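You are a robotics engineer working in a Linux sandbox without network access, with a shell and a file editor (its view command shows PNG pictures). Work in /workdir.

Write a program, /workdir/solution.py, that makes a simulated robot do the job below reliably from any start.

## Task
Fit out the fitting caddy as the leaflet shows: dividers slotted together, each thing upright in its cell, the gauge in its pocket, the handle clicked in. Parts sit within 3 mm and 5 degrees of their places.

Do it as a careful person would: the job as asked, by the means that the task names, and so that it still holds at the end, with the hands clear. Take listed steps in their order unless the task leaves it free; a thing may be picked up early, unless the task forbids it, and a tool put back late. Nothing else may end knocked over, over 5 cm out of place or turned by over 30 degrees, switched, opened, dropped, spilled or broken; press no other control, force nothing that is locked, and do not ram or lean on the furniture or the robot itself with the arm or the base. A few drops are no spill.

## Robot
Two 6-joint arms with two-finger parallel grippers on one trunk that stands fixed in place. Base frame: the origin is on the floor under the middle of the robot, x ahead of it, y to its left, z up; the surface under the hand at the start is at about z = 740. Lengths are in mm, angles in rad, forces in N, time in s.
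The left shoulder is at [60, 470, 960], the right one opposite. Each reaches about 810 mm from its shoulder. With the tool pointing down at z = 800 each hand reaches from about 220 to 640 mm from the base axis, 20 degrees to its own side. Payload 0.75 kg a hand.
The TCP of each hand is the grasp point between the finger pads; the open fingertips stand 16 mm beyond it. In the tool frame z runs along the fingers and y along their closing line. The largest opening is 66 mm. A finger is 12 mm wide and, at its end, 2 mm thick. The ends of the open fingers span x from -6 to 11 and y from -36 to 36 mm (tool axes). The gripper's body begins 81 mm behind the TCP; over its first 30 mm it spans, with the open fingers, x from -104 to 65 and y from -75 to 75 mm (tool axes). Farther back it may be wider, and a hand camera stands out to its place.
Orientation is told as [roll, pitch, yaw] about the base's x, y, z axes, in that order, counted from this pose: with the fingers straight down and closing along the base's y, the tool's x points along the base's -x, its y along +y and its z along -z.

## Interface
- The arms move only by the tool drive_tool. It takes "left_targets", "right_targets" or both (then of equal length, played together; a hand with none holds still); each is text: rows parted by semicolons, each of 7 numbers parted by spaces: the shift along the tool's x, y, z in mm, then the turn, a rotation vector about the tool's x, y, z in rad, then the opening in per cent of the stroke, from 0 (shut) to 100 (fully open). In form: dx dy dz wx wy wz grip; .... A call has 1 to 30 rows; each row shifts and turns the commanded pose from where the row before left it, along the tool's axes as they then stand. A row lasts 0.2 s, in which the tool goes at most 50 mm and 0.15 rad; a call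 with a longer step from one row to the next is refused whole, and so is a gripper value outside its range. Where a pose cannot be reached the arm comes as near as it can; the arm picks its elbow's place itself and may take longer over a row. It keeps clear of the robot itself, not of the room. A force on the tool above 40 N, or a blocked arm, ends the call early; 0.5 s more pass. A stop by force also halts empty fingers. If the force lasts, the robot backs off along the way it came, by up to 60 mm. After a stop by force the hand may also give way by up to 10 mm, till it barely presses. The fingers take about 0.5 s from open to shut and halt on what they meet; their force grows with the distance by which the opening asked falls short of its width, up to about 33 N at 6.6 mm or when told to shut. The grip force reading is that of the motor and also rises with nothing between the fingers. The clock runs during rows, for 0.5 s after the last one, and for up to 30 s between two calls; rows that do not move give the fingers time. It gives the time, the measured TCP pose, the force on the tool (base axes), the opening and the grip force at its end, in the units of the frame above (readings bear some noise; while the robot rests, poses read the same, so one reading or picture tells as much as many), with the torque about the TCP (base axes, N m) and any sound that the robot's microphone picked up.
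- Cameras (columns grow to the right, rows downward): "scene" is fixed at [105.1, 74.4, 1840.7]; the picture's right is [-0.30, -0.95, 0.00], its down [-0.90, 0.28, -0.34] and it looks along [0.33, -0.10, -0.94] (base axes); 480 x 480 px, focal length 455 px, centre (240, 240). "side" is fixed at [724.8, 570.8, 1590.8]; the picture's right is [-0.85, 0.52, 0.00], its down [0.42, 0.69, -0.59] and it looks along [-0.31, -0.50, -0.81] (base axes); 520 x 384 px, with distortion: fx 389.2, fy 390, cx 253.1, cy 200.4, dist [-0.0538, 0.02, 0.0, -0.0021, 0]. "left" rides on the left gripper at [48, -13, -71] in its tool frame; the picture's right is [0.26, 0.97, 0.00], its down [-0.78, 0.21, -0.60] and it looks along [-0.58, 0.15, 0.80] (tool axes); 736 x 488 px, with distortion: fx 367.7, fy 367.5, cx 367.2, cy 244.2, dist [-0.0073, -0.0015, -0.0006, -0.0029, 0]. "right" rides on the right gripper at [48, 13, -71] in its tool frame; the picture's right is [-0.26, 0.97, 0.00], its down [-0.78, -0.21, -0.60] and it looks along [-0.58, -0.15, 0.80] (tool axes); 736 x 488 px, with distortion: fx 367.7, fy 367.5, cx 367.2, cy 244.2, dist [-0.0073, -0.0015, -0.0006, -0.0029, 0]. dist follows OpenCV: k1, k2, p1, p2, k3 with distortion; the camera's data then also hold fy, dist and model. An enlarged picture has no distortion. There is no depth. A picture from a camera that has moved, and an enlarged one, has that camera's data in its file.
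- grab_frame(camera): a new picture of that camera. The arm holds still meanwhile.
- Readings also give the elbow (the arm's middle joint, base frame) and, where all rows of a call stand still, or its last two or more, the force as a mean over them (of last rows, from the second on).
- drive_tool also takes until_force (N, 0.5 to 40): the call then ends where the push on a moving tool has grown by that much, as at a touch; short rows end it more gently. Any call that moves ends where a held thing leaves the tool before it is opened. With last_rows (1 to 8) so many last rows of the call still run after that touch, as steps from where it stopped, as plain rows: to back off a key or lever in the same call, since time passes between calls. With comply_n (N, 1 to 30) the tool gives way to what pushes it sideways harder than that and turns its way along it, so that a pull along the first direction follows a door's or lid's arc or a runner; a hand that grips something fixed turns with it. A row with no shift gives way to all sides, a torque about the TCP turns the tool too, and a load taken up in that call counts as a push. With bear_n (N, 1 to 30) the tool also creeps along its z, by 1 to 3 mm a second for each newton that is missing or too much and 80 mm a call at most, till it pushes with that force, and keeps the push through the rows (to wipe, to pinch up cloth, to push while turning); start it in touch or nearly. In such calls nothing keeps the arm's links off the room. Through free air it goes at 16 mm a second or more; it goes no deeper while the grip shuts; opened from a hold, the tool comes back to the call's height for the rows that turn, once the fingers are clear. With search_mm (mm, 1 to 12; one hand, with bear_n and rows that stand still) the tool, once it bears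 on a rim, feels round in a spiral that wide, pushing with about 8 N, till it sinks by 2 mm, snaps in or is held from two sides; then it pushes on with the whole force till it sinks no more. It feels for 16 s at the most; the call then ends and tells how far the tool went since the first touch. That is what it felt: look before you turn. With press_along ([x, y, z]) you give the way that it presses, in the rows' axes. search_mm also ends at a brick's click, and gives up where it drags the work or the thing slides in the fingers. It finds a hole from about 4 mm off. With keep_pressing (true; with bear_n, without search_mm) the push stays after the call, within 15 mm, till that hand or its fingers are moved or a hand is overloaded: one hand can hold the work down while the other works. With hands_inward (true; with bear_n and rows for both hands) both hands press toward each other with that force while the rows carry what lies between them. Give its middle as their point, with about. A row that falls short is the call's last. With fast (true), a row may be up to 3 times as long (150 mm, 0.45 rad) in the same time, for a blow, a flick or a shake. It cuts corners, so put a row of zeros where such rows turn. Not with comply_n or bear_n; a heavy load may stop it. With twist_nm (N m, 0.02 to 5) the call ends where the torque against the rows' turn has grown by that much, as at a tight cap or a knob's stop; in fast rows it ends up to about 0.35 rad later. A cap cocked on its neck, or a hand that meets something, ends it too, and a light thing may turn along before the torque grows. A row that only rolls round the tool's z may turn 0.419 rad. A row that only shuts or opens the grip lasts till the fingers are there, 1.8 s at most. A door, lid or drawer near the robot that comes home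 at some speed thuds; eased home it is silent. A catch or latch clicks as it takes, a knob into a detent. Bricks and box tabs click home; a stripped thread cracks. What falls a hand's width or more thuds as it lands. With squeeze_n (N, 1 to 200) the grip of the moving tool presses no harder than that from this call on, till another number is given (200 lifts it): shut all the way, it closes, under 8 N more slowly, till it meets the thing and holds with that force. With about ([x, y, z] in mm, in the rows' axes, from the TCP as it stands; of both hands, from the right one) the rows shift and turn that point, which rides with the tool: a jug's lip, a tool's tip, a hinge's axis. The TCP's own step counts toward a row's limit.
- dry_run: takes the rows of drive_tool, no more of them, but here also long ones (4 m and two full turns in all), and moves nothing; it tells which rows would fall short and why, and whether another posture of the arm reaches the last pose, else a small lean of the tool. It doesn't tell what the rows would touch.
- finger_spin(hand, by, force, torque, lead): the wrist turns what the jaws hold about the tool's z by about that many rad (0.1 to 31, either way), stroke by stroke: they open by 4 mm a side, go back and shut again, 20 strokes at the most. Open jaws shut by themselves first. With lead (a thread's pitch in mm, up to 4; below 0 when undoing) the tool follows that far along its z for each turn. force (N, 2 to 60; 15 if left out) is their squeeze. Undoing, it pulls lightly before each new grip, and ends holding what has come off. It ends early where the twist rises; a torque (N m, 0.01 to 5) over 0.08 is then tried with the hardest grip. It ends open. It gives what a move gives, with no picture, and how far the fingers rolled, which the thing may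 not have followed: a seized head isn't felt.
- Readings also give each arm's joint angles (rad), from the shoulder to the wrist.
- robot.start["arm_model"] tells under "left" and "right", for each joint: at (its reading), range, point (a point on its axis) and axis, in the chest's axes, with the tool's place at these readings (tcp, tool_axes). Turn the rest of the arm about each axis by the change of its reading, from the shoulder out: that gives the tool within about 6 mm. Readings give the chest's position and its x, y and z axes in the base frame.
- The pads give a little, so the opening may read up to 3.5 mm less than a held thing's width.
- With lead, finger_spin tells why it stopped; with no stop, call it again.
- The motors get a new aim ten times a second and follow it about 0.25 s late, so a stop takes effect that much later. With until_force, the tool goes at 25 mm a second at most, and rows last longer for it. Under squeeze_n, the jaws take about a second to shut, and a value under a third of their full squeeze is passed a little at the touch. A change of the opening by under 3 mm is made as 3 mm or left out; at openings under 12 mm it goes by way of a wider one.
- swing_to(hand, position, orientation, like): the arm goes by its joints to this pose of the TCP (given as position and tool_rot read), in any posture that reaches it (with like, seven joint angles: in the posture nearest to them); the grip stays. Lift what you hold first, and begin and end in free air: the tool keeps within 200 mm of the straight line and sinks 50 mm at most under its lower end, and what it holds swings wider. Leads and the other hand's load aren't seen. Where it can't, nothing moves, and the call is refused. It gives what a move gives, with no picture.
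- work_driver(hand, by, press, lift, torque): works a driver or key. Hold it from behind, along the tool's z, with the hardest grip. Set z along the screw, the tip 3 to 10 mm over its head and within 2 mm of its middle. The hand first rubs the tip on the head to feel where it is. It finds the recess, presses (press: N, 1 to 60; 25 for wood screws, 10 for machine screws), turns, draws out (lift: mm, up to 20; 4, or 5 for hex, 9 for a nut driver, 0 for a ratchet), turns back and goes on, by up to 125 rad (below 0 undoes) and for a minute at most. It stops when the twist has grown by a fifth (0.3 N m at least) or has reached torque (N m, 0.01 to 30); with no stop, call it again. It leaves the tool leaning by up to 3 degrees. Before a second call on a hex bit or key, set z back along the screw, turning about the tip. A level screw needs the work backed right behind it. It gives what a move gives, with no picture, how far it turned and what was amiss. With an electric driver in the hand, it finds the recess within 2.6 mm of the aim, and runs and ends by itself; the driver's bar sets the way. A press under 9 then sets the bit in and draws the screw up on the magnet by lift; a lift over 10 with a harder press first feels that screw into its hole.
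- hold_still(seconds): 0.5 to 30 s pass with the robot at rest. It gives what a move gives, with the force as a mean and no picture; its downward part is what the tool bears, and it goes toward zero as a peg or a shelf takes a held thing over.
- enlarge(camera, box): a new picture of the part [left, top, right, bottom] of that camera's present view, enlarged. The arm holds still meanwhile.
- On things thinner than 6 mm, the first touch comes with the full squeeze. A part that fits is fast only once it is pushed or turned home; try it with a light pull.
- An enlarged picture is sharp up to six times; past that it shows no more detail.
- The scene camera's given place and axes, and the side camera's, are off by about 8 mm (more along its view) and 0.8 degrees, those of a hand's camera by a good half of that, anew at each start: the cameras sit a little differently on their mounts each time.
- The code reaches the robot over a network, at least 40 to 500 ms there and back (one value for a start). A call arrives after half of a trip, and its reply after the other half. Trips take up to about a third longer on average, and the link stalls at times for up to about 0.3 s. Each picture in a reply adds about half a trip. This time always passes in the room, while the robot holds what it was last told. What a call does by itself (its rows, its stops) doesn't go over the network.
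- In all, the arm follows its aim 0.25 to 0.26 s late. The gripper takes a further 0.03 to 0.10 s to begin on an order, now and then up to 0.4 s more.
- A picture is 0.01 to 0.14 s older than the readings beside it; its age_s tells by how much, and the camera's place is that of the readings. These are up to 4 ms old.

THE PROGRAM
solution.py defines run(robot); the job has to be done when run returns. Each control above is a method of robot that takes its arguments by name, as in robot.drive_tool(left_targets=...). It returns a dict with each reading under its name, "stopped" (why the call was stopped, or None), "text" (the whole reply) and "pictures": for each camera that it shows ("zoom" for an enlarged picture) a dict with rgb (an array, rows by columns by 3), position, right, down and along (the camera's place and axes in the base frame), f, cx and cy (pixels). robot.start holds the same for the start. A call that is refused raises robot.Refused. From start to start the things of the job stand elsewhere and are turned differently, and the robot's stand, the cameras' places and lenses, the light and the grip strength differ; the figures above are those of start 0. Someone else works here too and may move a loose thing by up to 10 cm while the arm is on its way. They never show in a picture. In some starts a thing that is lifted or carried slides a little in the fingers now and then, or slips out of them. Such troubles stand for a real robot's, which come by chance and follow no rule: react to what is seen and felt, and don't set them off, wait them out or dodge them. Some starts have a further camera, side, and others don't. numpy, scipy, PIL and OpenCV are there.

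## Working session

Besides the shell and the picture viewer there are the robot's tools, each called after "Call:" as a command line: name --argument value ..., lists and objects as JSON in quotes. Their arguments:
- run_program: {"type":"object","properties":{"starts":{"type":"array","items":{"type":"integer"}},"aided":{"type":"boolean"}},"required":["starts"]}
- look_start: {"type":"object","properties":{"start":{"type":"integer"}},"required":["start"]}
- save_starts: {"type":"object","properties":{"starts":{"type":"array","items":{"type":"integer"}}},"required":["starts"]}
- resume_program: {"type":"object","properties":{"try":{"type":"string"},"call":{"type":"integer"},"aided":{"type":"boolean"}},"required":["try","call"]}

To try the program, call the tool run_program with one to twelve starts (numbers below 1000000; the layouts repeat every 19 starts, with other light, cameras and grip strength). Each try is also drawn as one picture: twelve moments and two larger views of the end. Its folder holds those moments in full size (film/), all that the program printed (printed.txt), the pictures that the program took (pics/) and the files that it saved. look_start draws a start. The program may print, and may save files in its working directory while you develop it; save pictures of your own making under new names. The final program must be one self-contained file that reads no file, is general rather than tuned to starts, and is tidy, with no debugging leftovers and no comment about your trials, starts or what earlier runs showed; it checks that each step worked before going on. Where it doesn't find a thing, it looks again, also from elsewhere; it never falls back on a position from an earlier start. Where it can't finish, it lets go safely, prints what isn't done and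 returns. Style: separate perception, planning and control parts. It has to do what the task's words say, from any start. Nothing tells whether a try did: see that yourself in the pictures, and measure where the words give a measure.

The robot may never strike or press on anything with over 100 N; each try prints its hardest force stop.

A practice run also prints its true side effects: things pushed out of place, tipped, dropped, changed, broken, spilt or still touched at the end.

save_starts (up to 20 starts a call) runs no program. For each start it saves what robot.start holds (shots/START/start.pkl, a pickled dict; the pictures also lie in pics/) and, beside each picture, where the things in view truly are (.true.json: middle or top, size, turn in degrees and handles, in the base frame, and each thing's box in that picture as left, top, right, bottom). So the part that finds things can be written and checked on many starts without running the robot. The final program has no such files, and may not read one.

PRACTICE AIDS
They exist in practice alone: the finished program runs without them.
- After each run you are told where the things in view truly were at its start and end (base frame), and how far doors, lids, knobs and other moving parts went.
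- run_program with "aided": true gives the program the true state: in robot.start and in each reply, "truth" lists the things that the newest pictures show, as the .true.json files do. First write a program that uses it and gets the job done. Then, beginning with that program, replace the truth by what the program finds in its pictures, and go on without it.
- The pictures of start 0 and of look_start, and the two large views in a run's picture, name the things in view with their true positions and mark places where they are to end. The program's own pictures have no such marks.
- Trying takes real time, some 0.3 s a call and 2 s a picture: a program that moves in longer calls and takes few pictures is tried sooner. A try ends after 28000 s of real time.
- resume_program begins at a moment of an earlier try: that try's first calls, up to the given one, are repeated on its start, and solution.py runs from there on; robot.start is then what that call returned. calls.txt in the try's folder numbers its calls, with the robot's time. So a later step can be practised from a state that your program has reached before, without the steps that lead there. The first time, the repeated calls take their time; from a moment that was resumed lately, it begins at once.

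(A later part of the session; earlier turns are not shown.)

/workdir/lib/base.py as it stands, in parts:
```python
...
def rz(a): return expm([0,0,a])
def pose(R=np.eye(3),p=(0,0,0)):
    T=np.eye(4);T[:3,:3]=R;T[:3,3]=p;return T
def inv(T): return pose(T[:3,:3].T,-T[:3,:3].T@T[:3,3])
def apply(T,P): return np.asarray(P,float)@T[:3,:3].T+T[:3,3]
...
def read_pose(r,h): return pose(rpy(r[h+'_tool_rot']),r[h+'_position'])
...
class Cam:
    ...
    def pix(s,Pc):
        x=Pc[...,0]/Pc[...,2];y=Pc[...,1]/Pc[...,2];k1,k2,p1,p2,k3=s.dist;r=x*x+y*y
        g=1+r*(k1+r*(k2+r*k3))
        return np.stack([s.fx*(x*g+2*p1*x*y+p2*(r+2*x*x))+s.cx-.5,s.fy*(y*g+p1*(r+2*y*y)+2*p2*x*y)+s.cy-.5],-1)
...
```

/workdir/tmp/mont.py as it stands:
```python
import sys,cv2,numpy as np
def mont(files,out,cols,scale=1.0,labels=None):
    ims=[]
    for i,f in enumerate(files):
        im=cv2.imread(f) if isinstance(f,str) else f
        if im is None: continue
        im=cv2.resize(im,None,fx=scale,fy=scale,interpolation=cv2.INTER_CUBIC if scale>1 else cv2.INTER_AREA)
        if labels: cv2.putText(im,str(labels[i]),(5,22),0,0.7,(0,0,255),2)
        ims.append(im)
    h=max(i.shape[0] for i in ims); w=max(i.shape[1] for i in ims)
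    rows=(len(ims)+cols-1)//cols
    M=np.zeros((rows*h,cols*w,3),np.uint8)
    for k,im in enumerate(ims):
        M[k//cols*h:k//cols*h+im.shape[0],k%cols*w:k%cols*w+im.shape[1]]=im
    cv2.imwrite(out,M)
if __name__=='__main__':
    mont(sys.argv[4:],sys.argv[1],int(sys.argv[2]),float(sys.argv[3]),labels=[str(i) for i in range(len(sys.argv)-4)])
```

View /workdir/tmp/a.png

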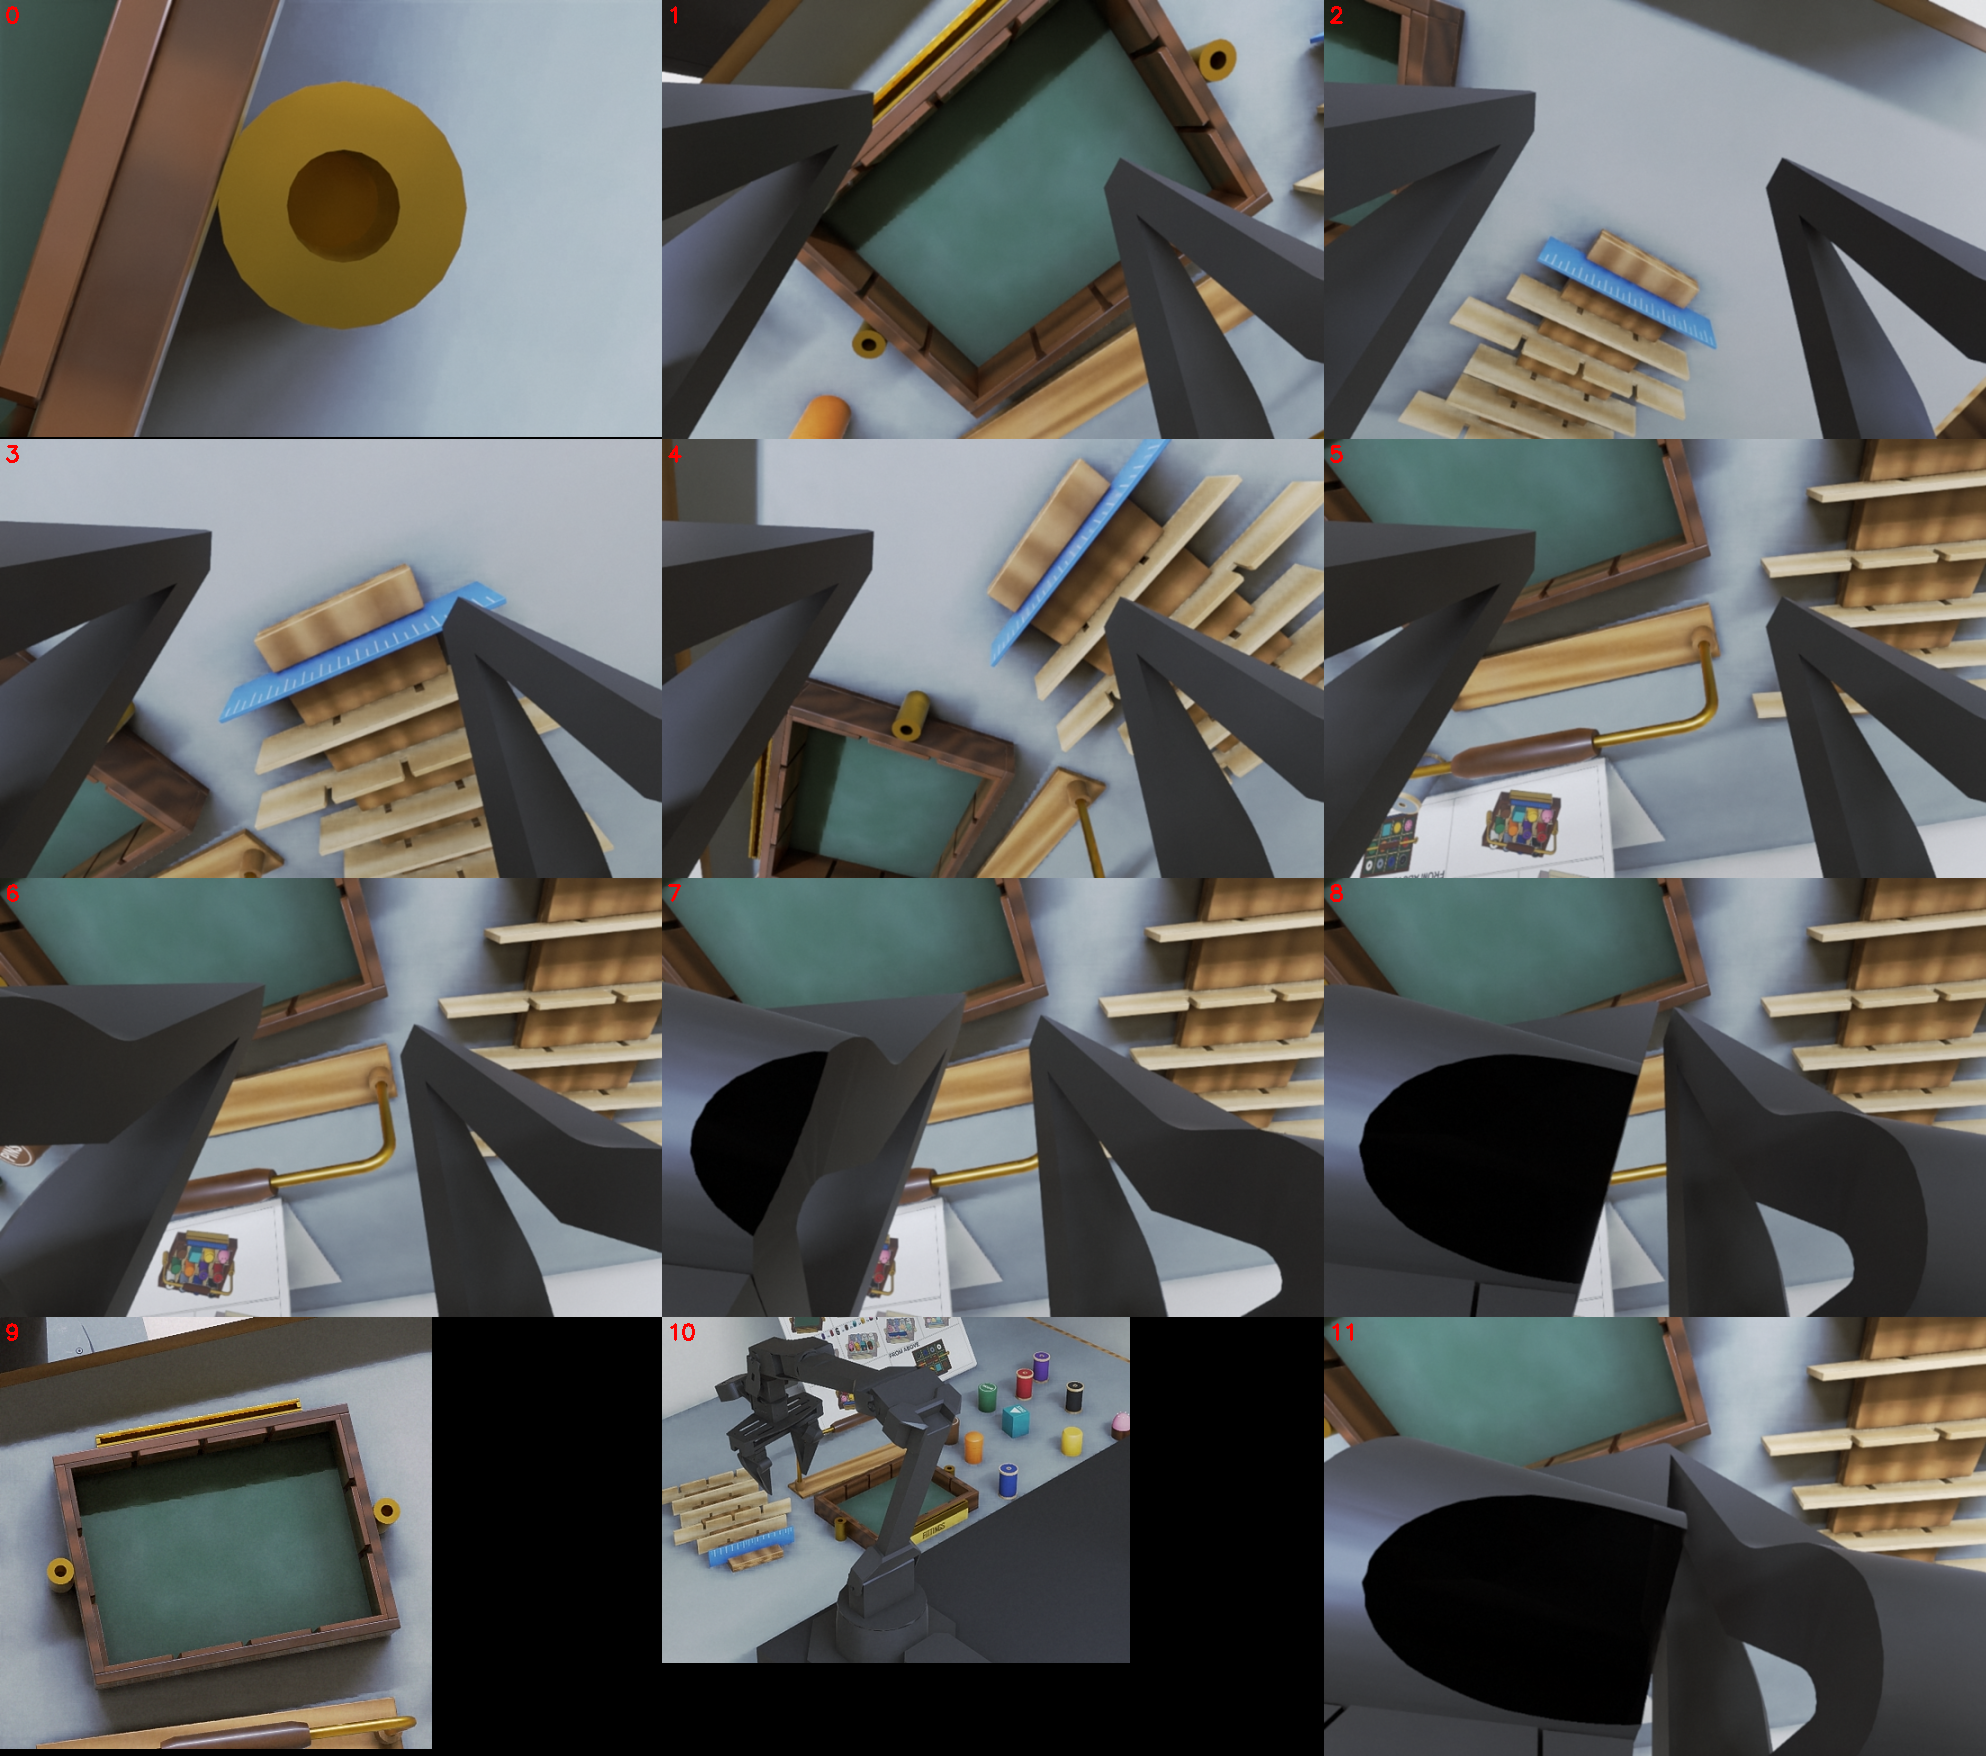

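```bash
cd /workdir
python3 - <<'E'
import sys;sys.path.insert(0,'lib');sys.path.insert(0,'tmp')
from base import *
from mont import mont
ims=[];lab=[]
for n in (0,1,2,3,4,5):
    s=pickle.load(open(f'shots/{n}/start.pkl','rb'))
    for h in('left','right'):
        ims.append(s['pictures'][h]['rgb'][...,::-1]);lab.append(f'{n}{h}')
        c=Cam(s['pictures'][h]);X=inv(read_pose(s,h))@c.T
        if n<2: print(h,X[:3].round(4).tolist())
mont(ims,'tmp/a.png',4,0.65,lab)
E
```

```text
left [[0.255, -0.7764, -0.5764, 47.8099], [0.9669, 0.204, 0.1529, -13.443], [-0.0011, -0.5963, 0.8028, -70.9735]]
right [[-0.2583, -0.7766, -0.5746, 48.0534], [0.9661, -0.2078, -0.1534, 12.7552], [-0.0003, -0.5947, 0.8039, -70.5406]]
left [[0.256, -0.7758, -0.5767, 48.4987], [0.9667, 0.2057, 0.1524, -12.4516], [0.0004, -0.5965, 0.8026, -70.9477]]
right [[-0.2549, -0.7761, -0.5768, 47.7682], [0.967, -0.2047, -0.1519, 12.9051], [-0.0002, -0.5965, 0.8026, -70.7449]]
```

View /workdir/tmp/a.png

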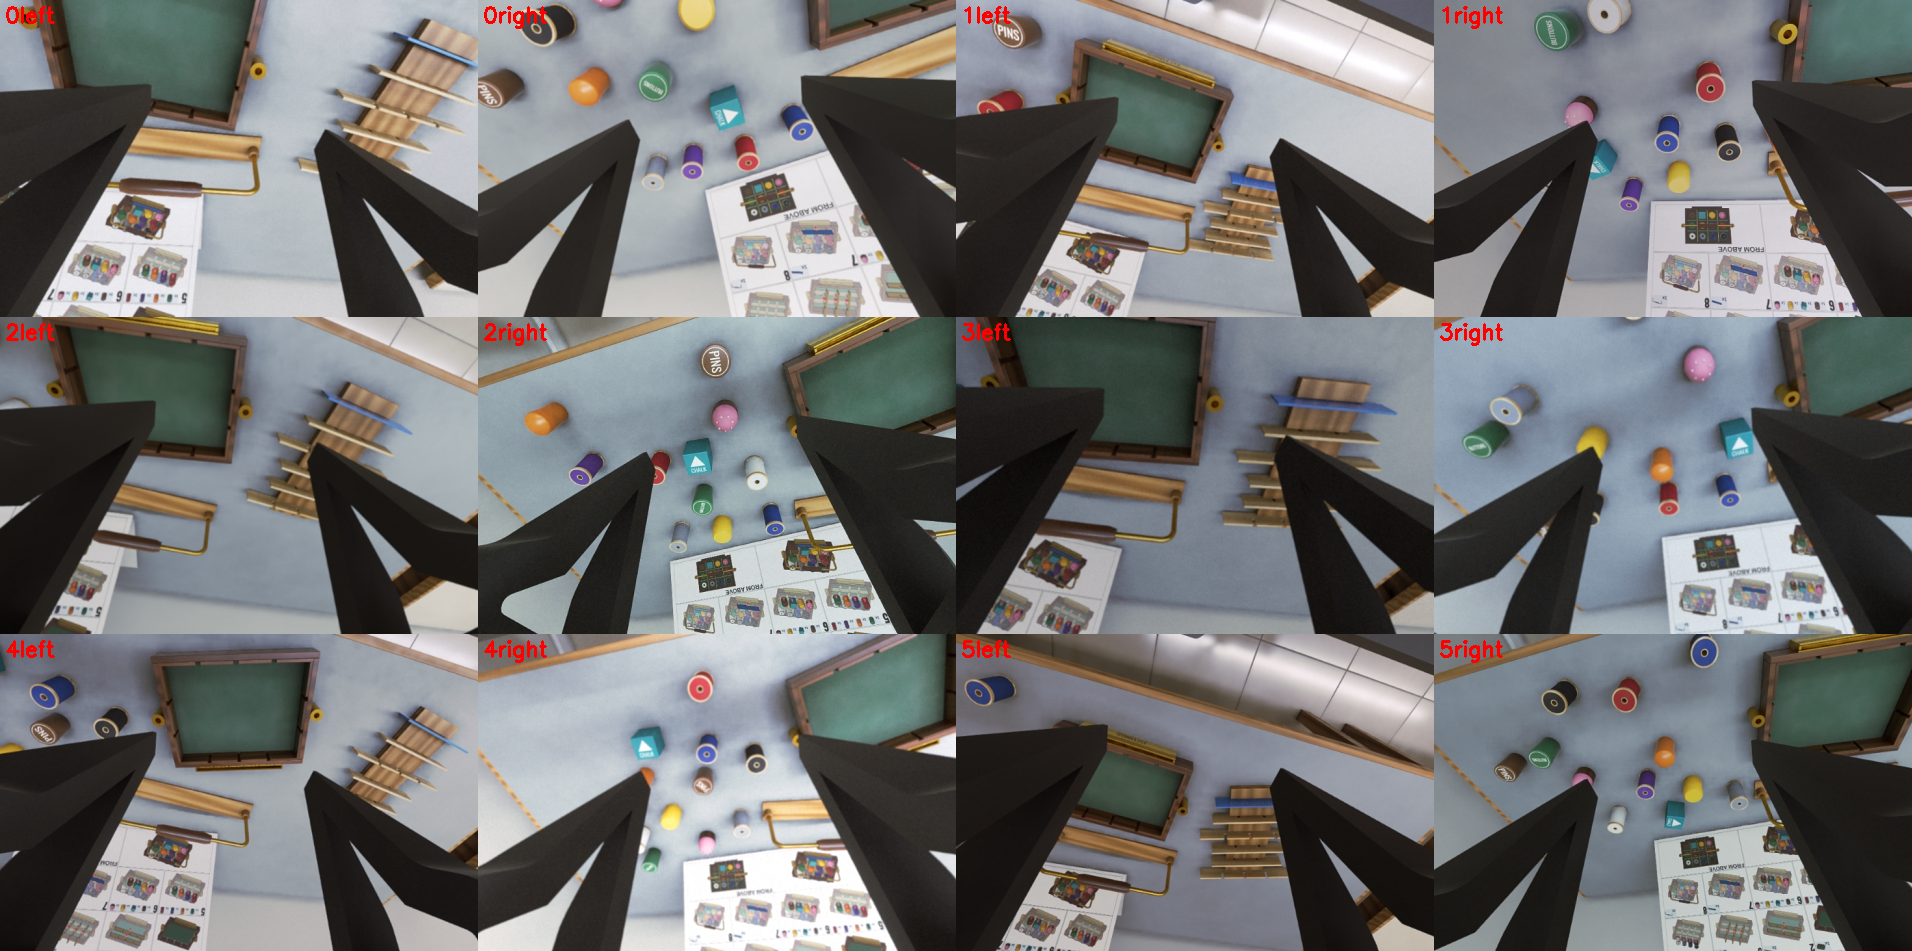

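```bash
cd /workdir; ls . lib tmp runs; python3 - <<'E'
import sys;sys.path.insert(0,'lib');sys.path.insert(0,'tmp')
from base import *
from mont import mont
# overlay of nominal caddy on the run-005 pictures, as read
L=pickle.load(open('runs/005_start18/log.pkl','rb'))
C=pose(rz(np.radians(-92)),[383,141,740])@pose(p=[0,5,0])
ims=[]
for e in L:
    if e[0]=='pic' or (e[0]=='zoom' and e[1]!='left'):
        p=e[-1];c=Cam(p);im=p['rgb'][...,::-1].copy()
        for a,b,z in((114,88,36),(102,76,36),(102,76,6)):
            P=apply(C,[[a,b,z],[-a,b,z],[-a,-b,z],[a,-b,z],[a,b,z]])
            P=np.vstack([np.linspace(P[i],P[i+1],60) for i in range(4)])
            Pc=apply(inv(c.T),P);uv=c.pix(Pc[Pc[:,2]>20])
            for u in uv:
                if abs(u).max()<2000: cv2.circle(im,(int(u[0]),int(u[1])),1,(0,0,255),-1)
        ims.append(im)
mont(ims[:8],'tmp/a.png',4,0.65)
E
```

```text
.:
lib
pics
runs
shots
solution.py
start0
tmp

lib:
__pycache__
base.py

runs:
002_start1
003_start5
004_start5
005_start18

tmp:
a.png
b.png
f0.py
k0.py
mont.py
tr.py
```

View /workdir/tmp/a.png

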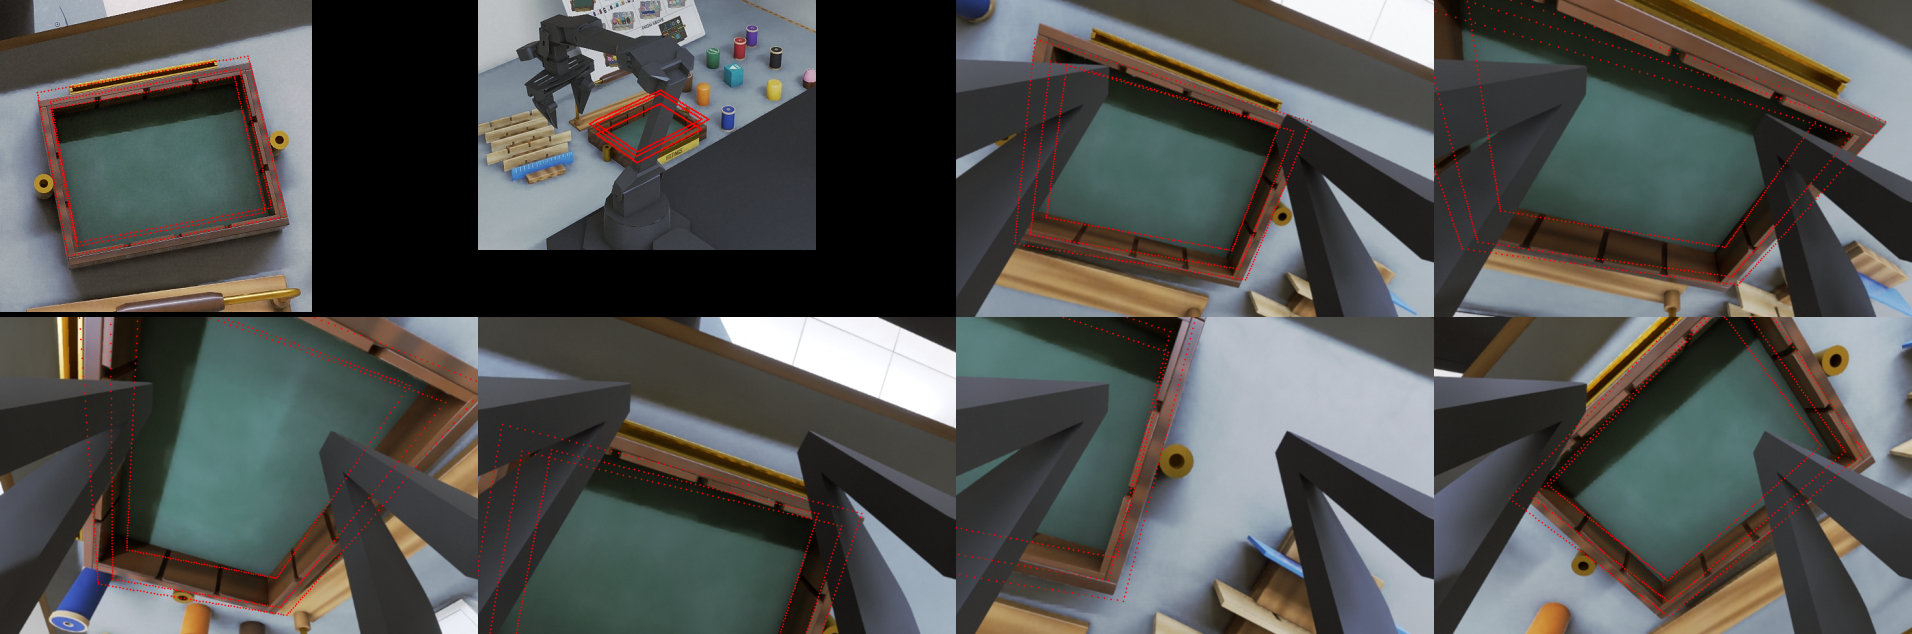

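```bash
cd /workdir; python3 - <<'E'
import sys;sys.path.insert(0,'lib');sys.path.insert(0,'tmp')
from base import *
from mont import mont
ims=[]
for n in (44,46):
    im=cv2.imread(f'runs/005_start18/pics/0{n}_left.png')
    im=(255*(im/255.)**0.6).astype(np.uint8)
    im=cv2.resize(im,None,fx=2,fy=2,interpolation=cv2.INTER_CUBIC)
    for x in range(0,736,50): cv2.line(im,(2*x,0),(2*x,8),(0,0,255),1);cv2.putText(im,str(x),(2*x+2,20),0,0.4,(0,0,255),1)
    for y in range(0,488,50): cv2.line(im,(0,2*y),(8,2*y),(0,0,255),1);cv2.putText(im,str(y),(10,2*y+4),0,0.4,(0,0,255),1)
    ims.append(im)
mont(ims,'tmp/a.png',1,1)
E
```

```text
(no output)
```

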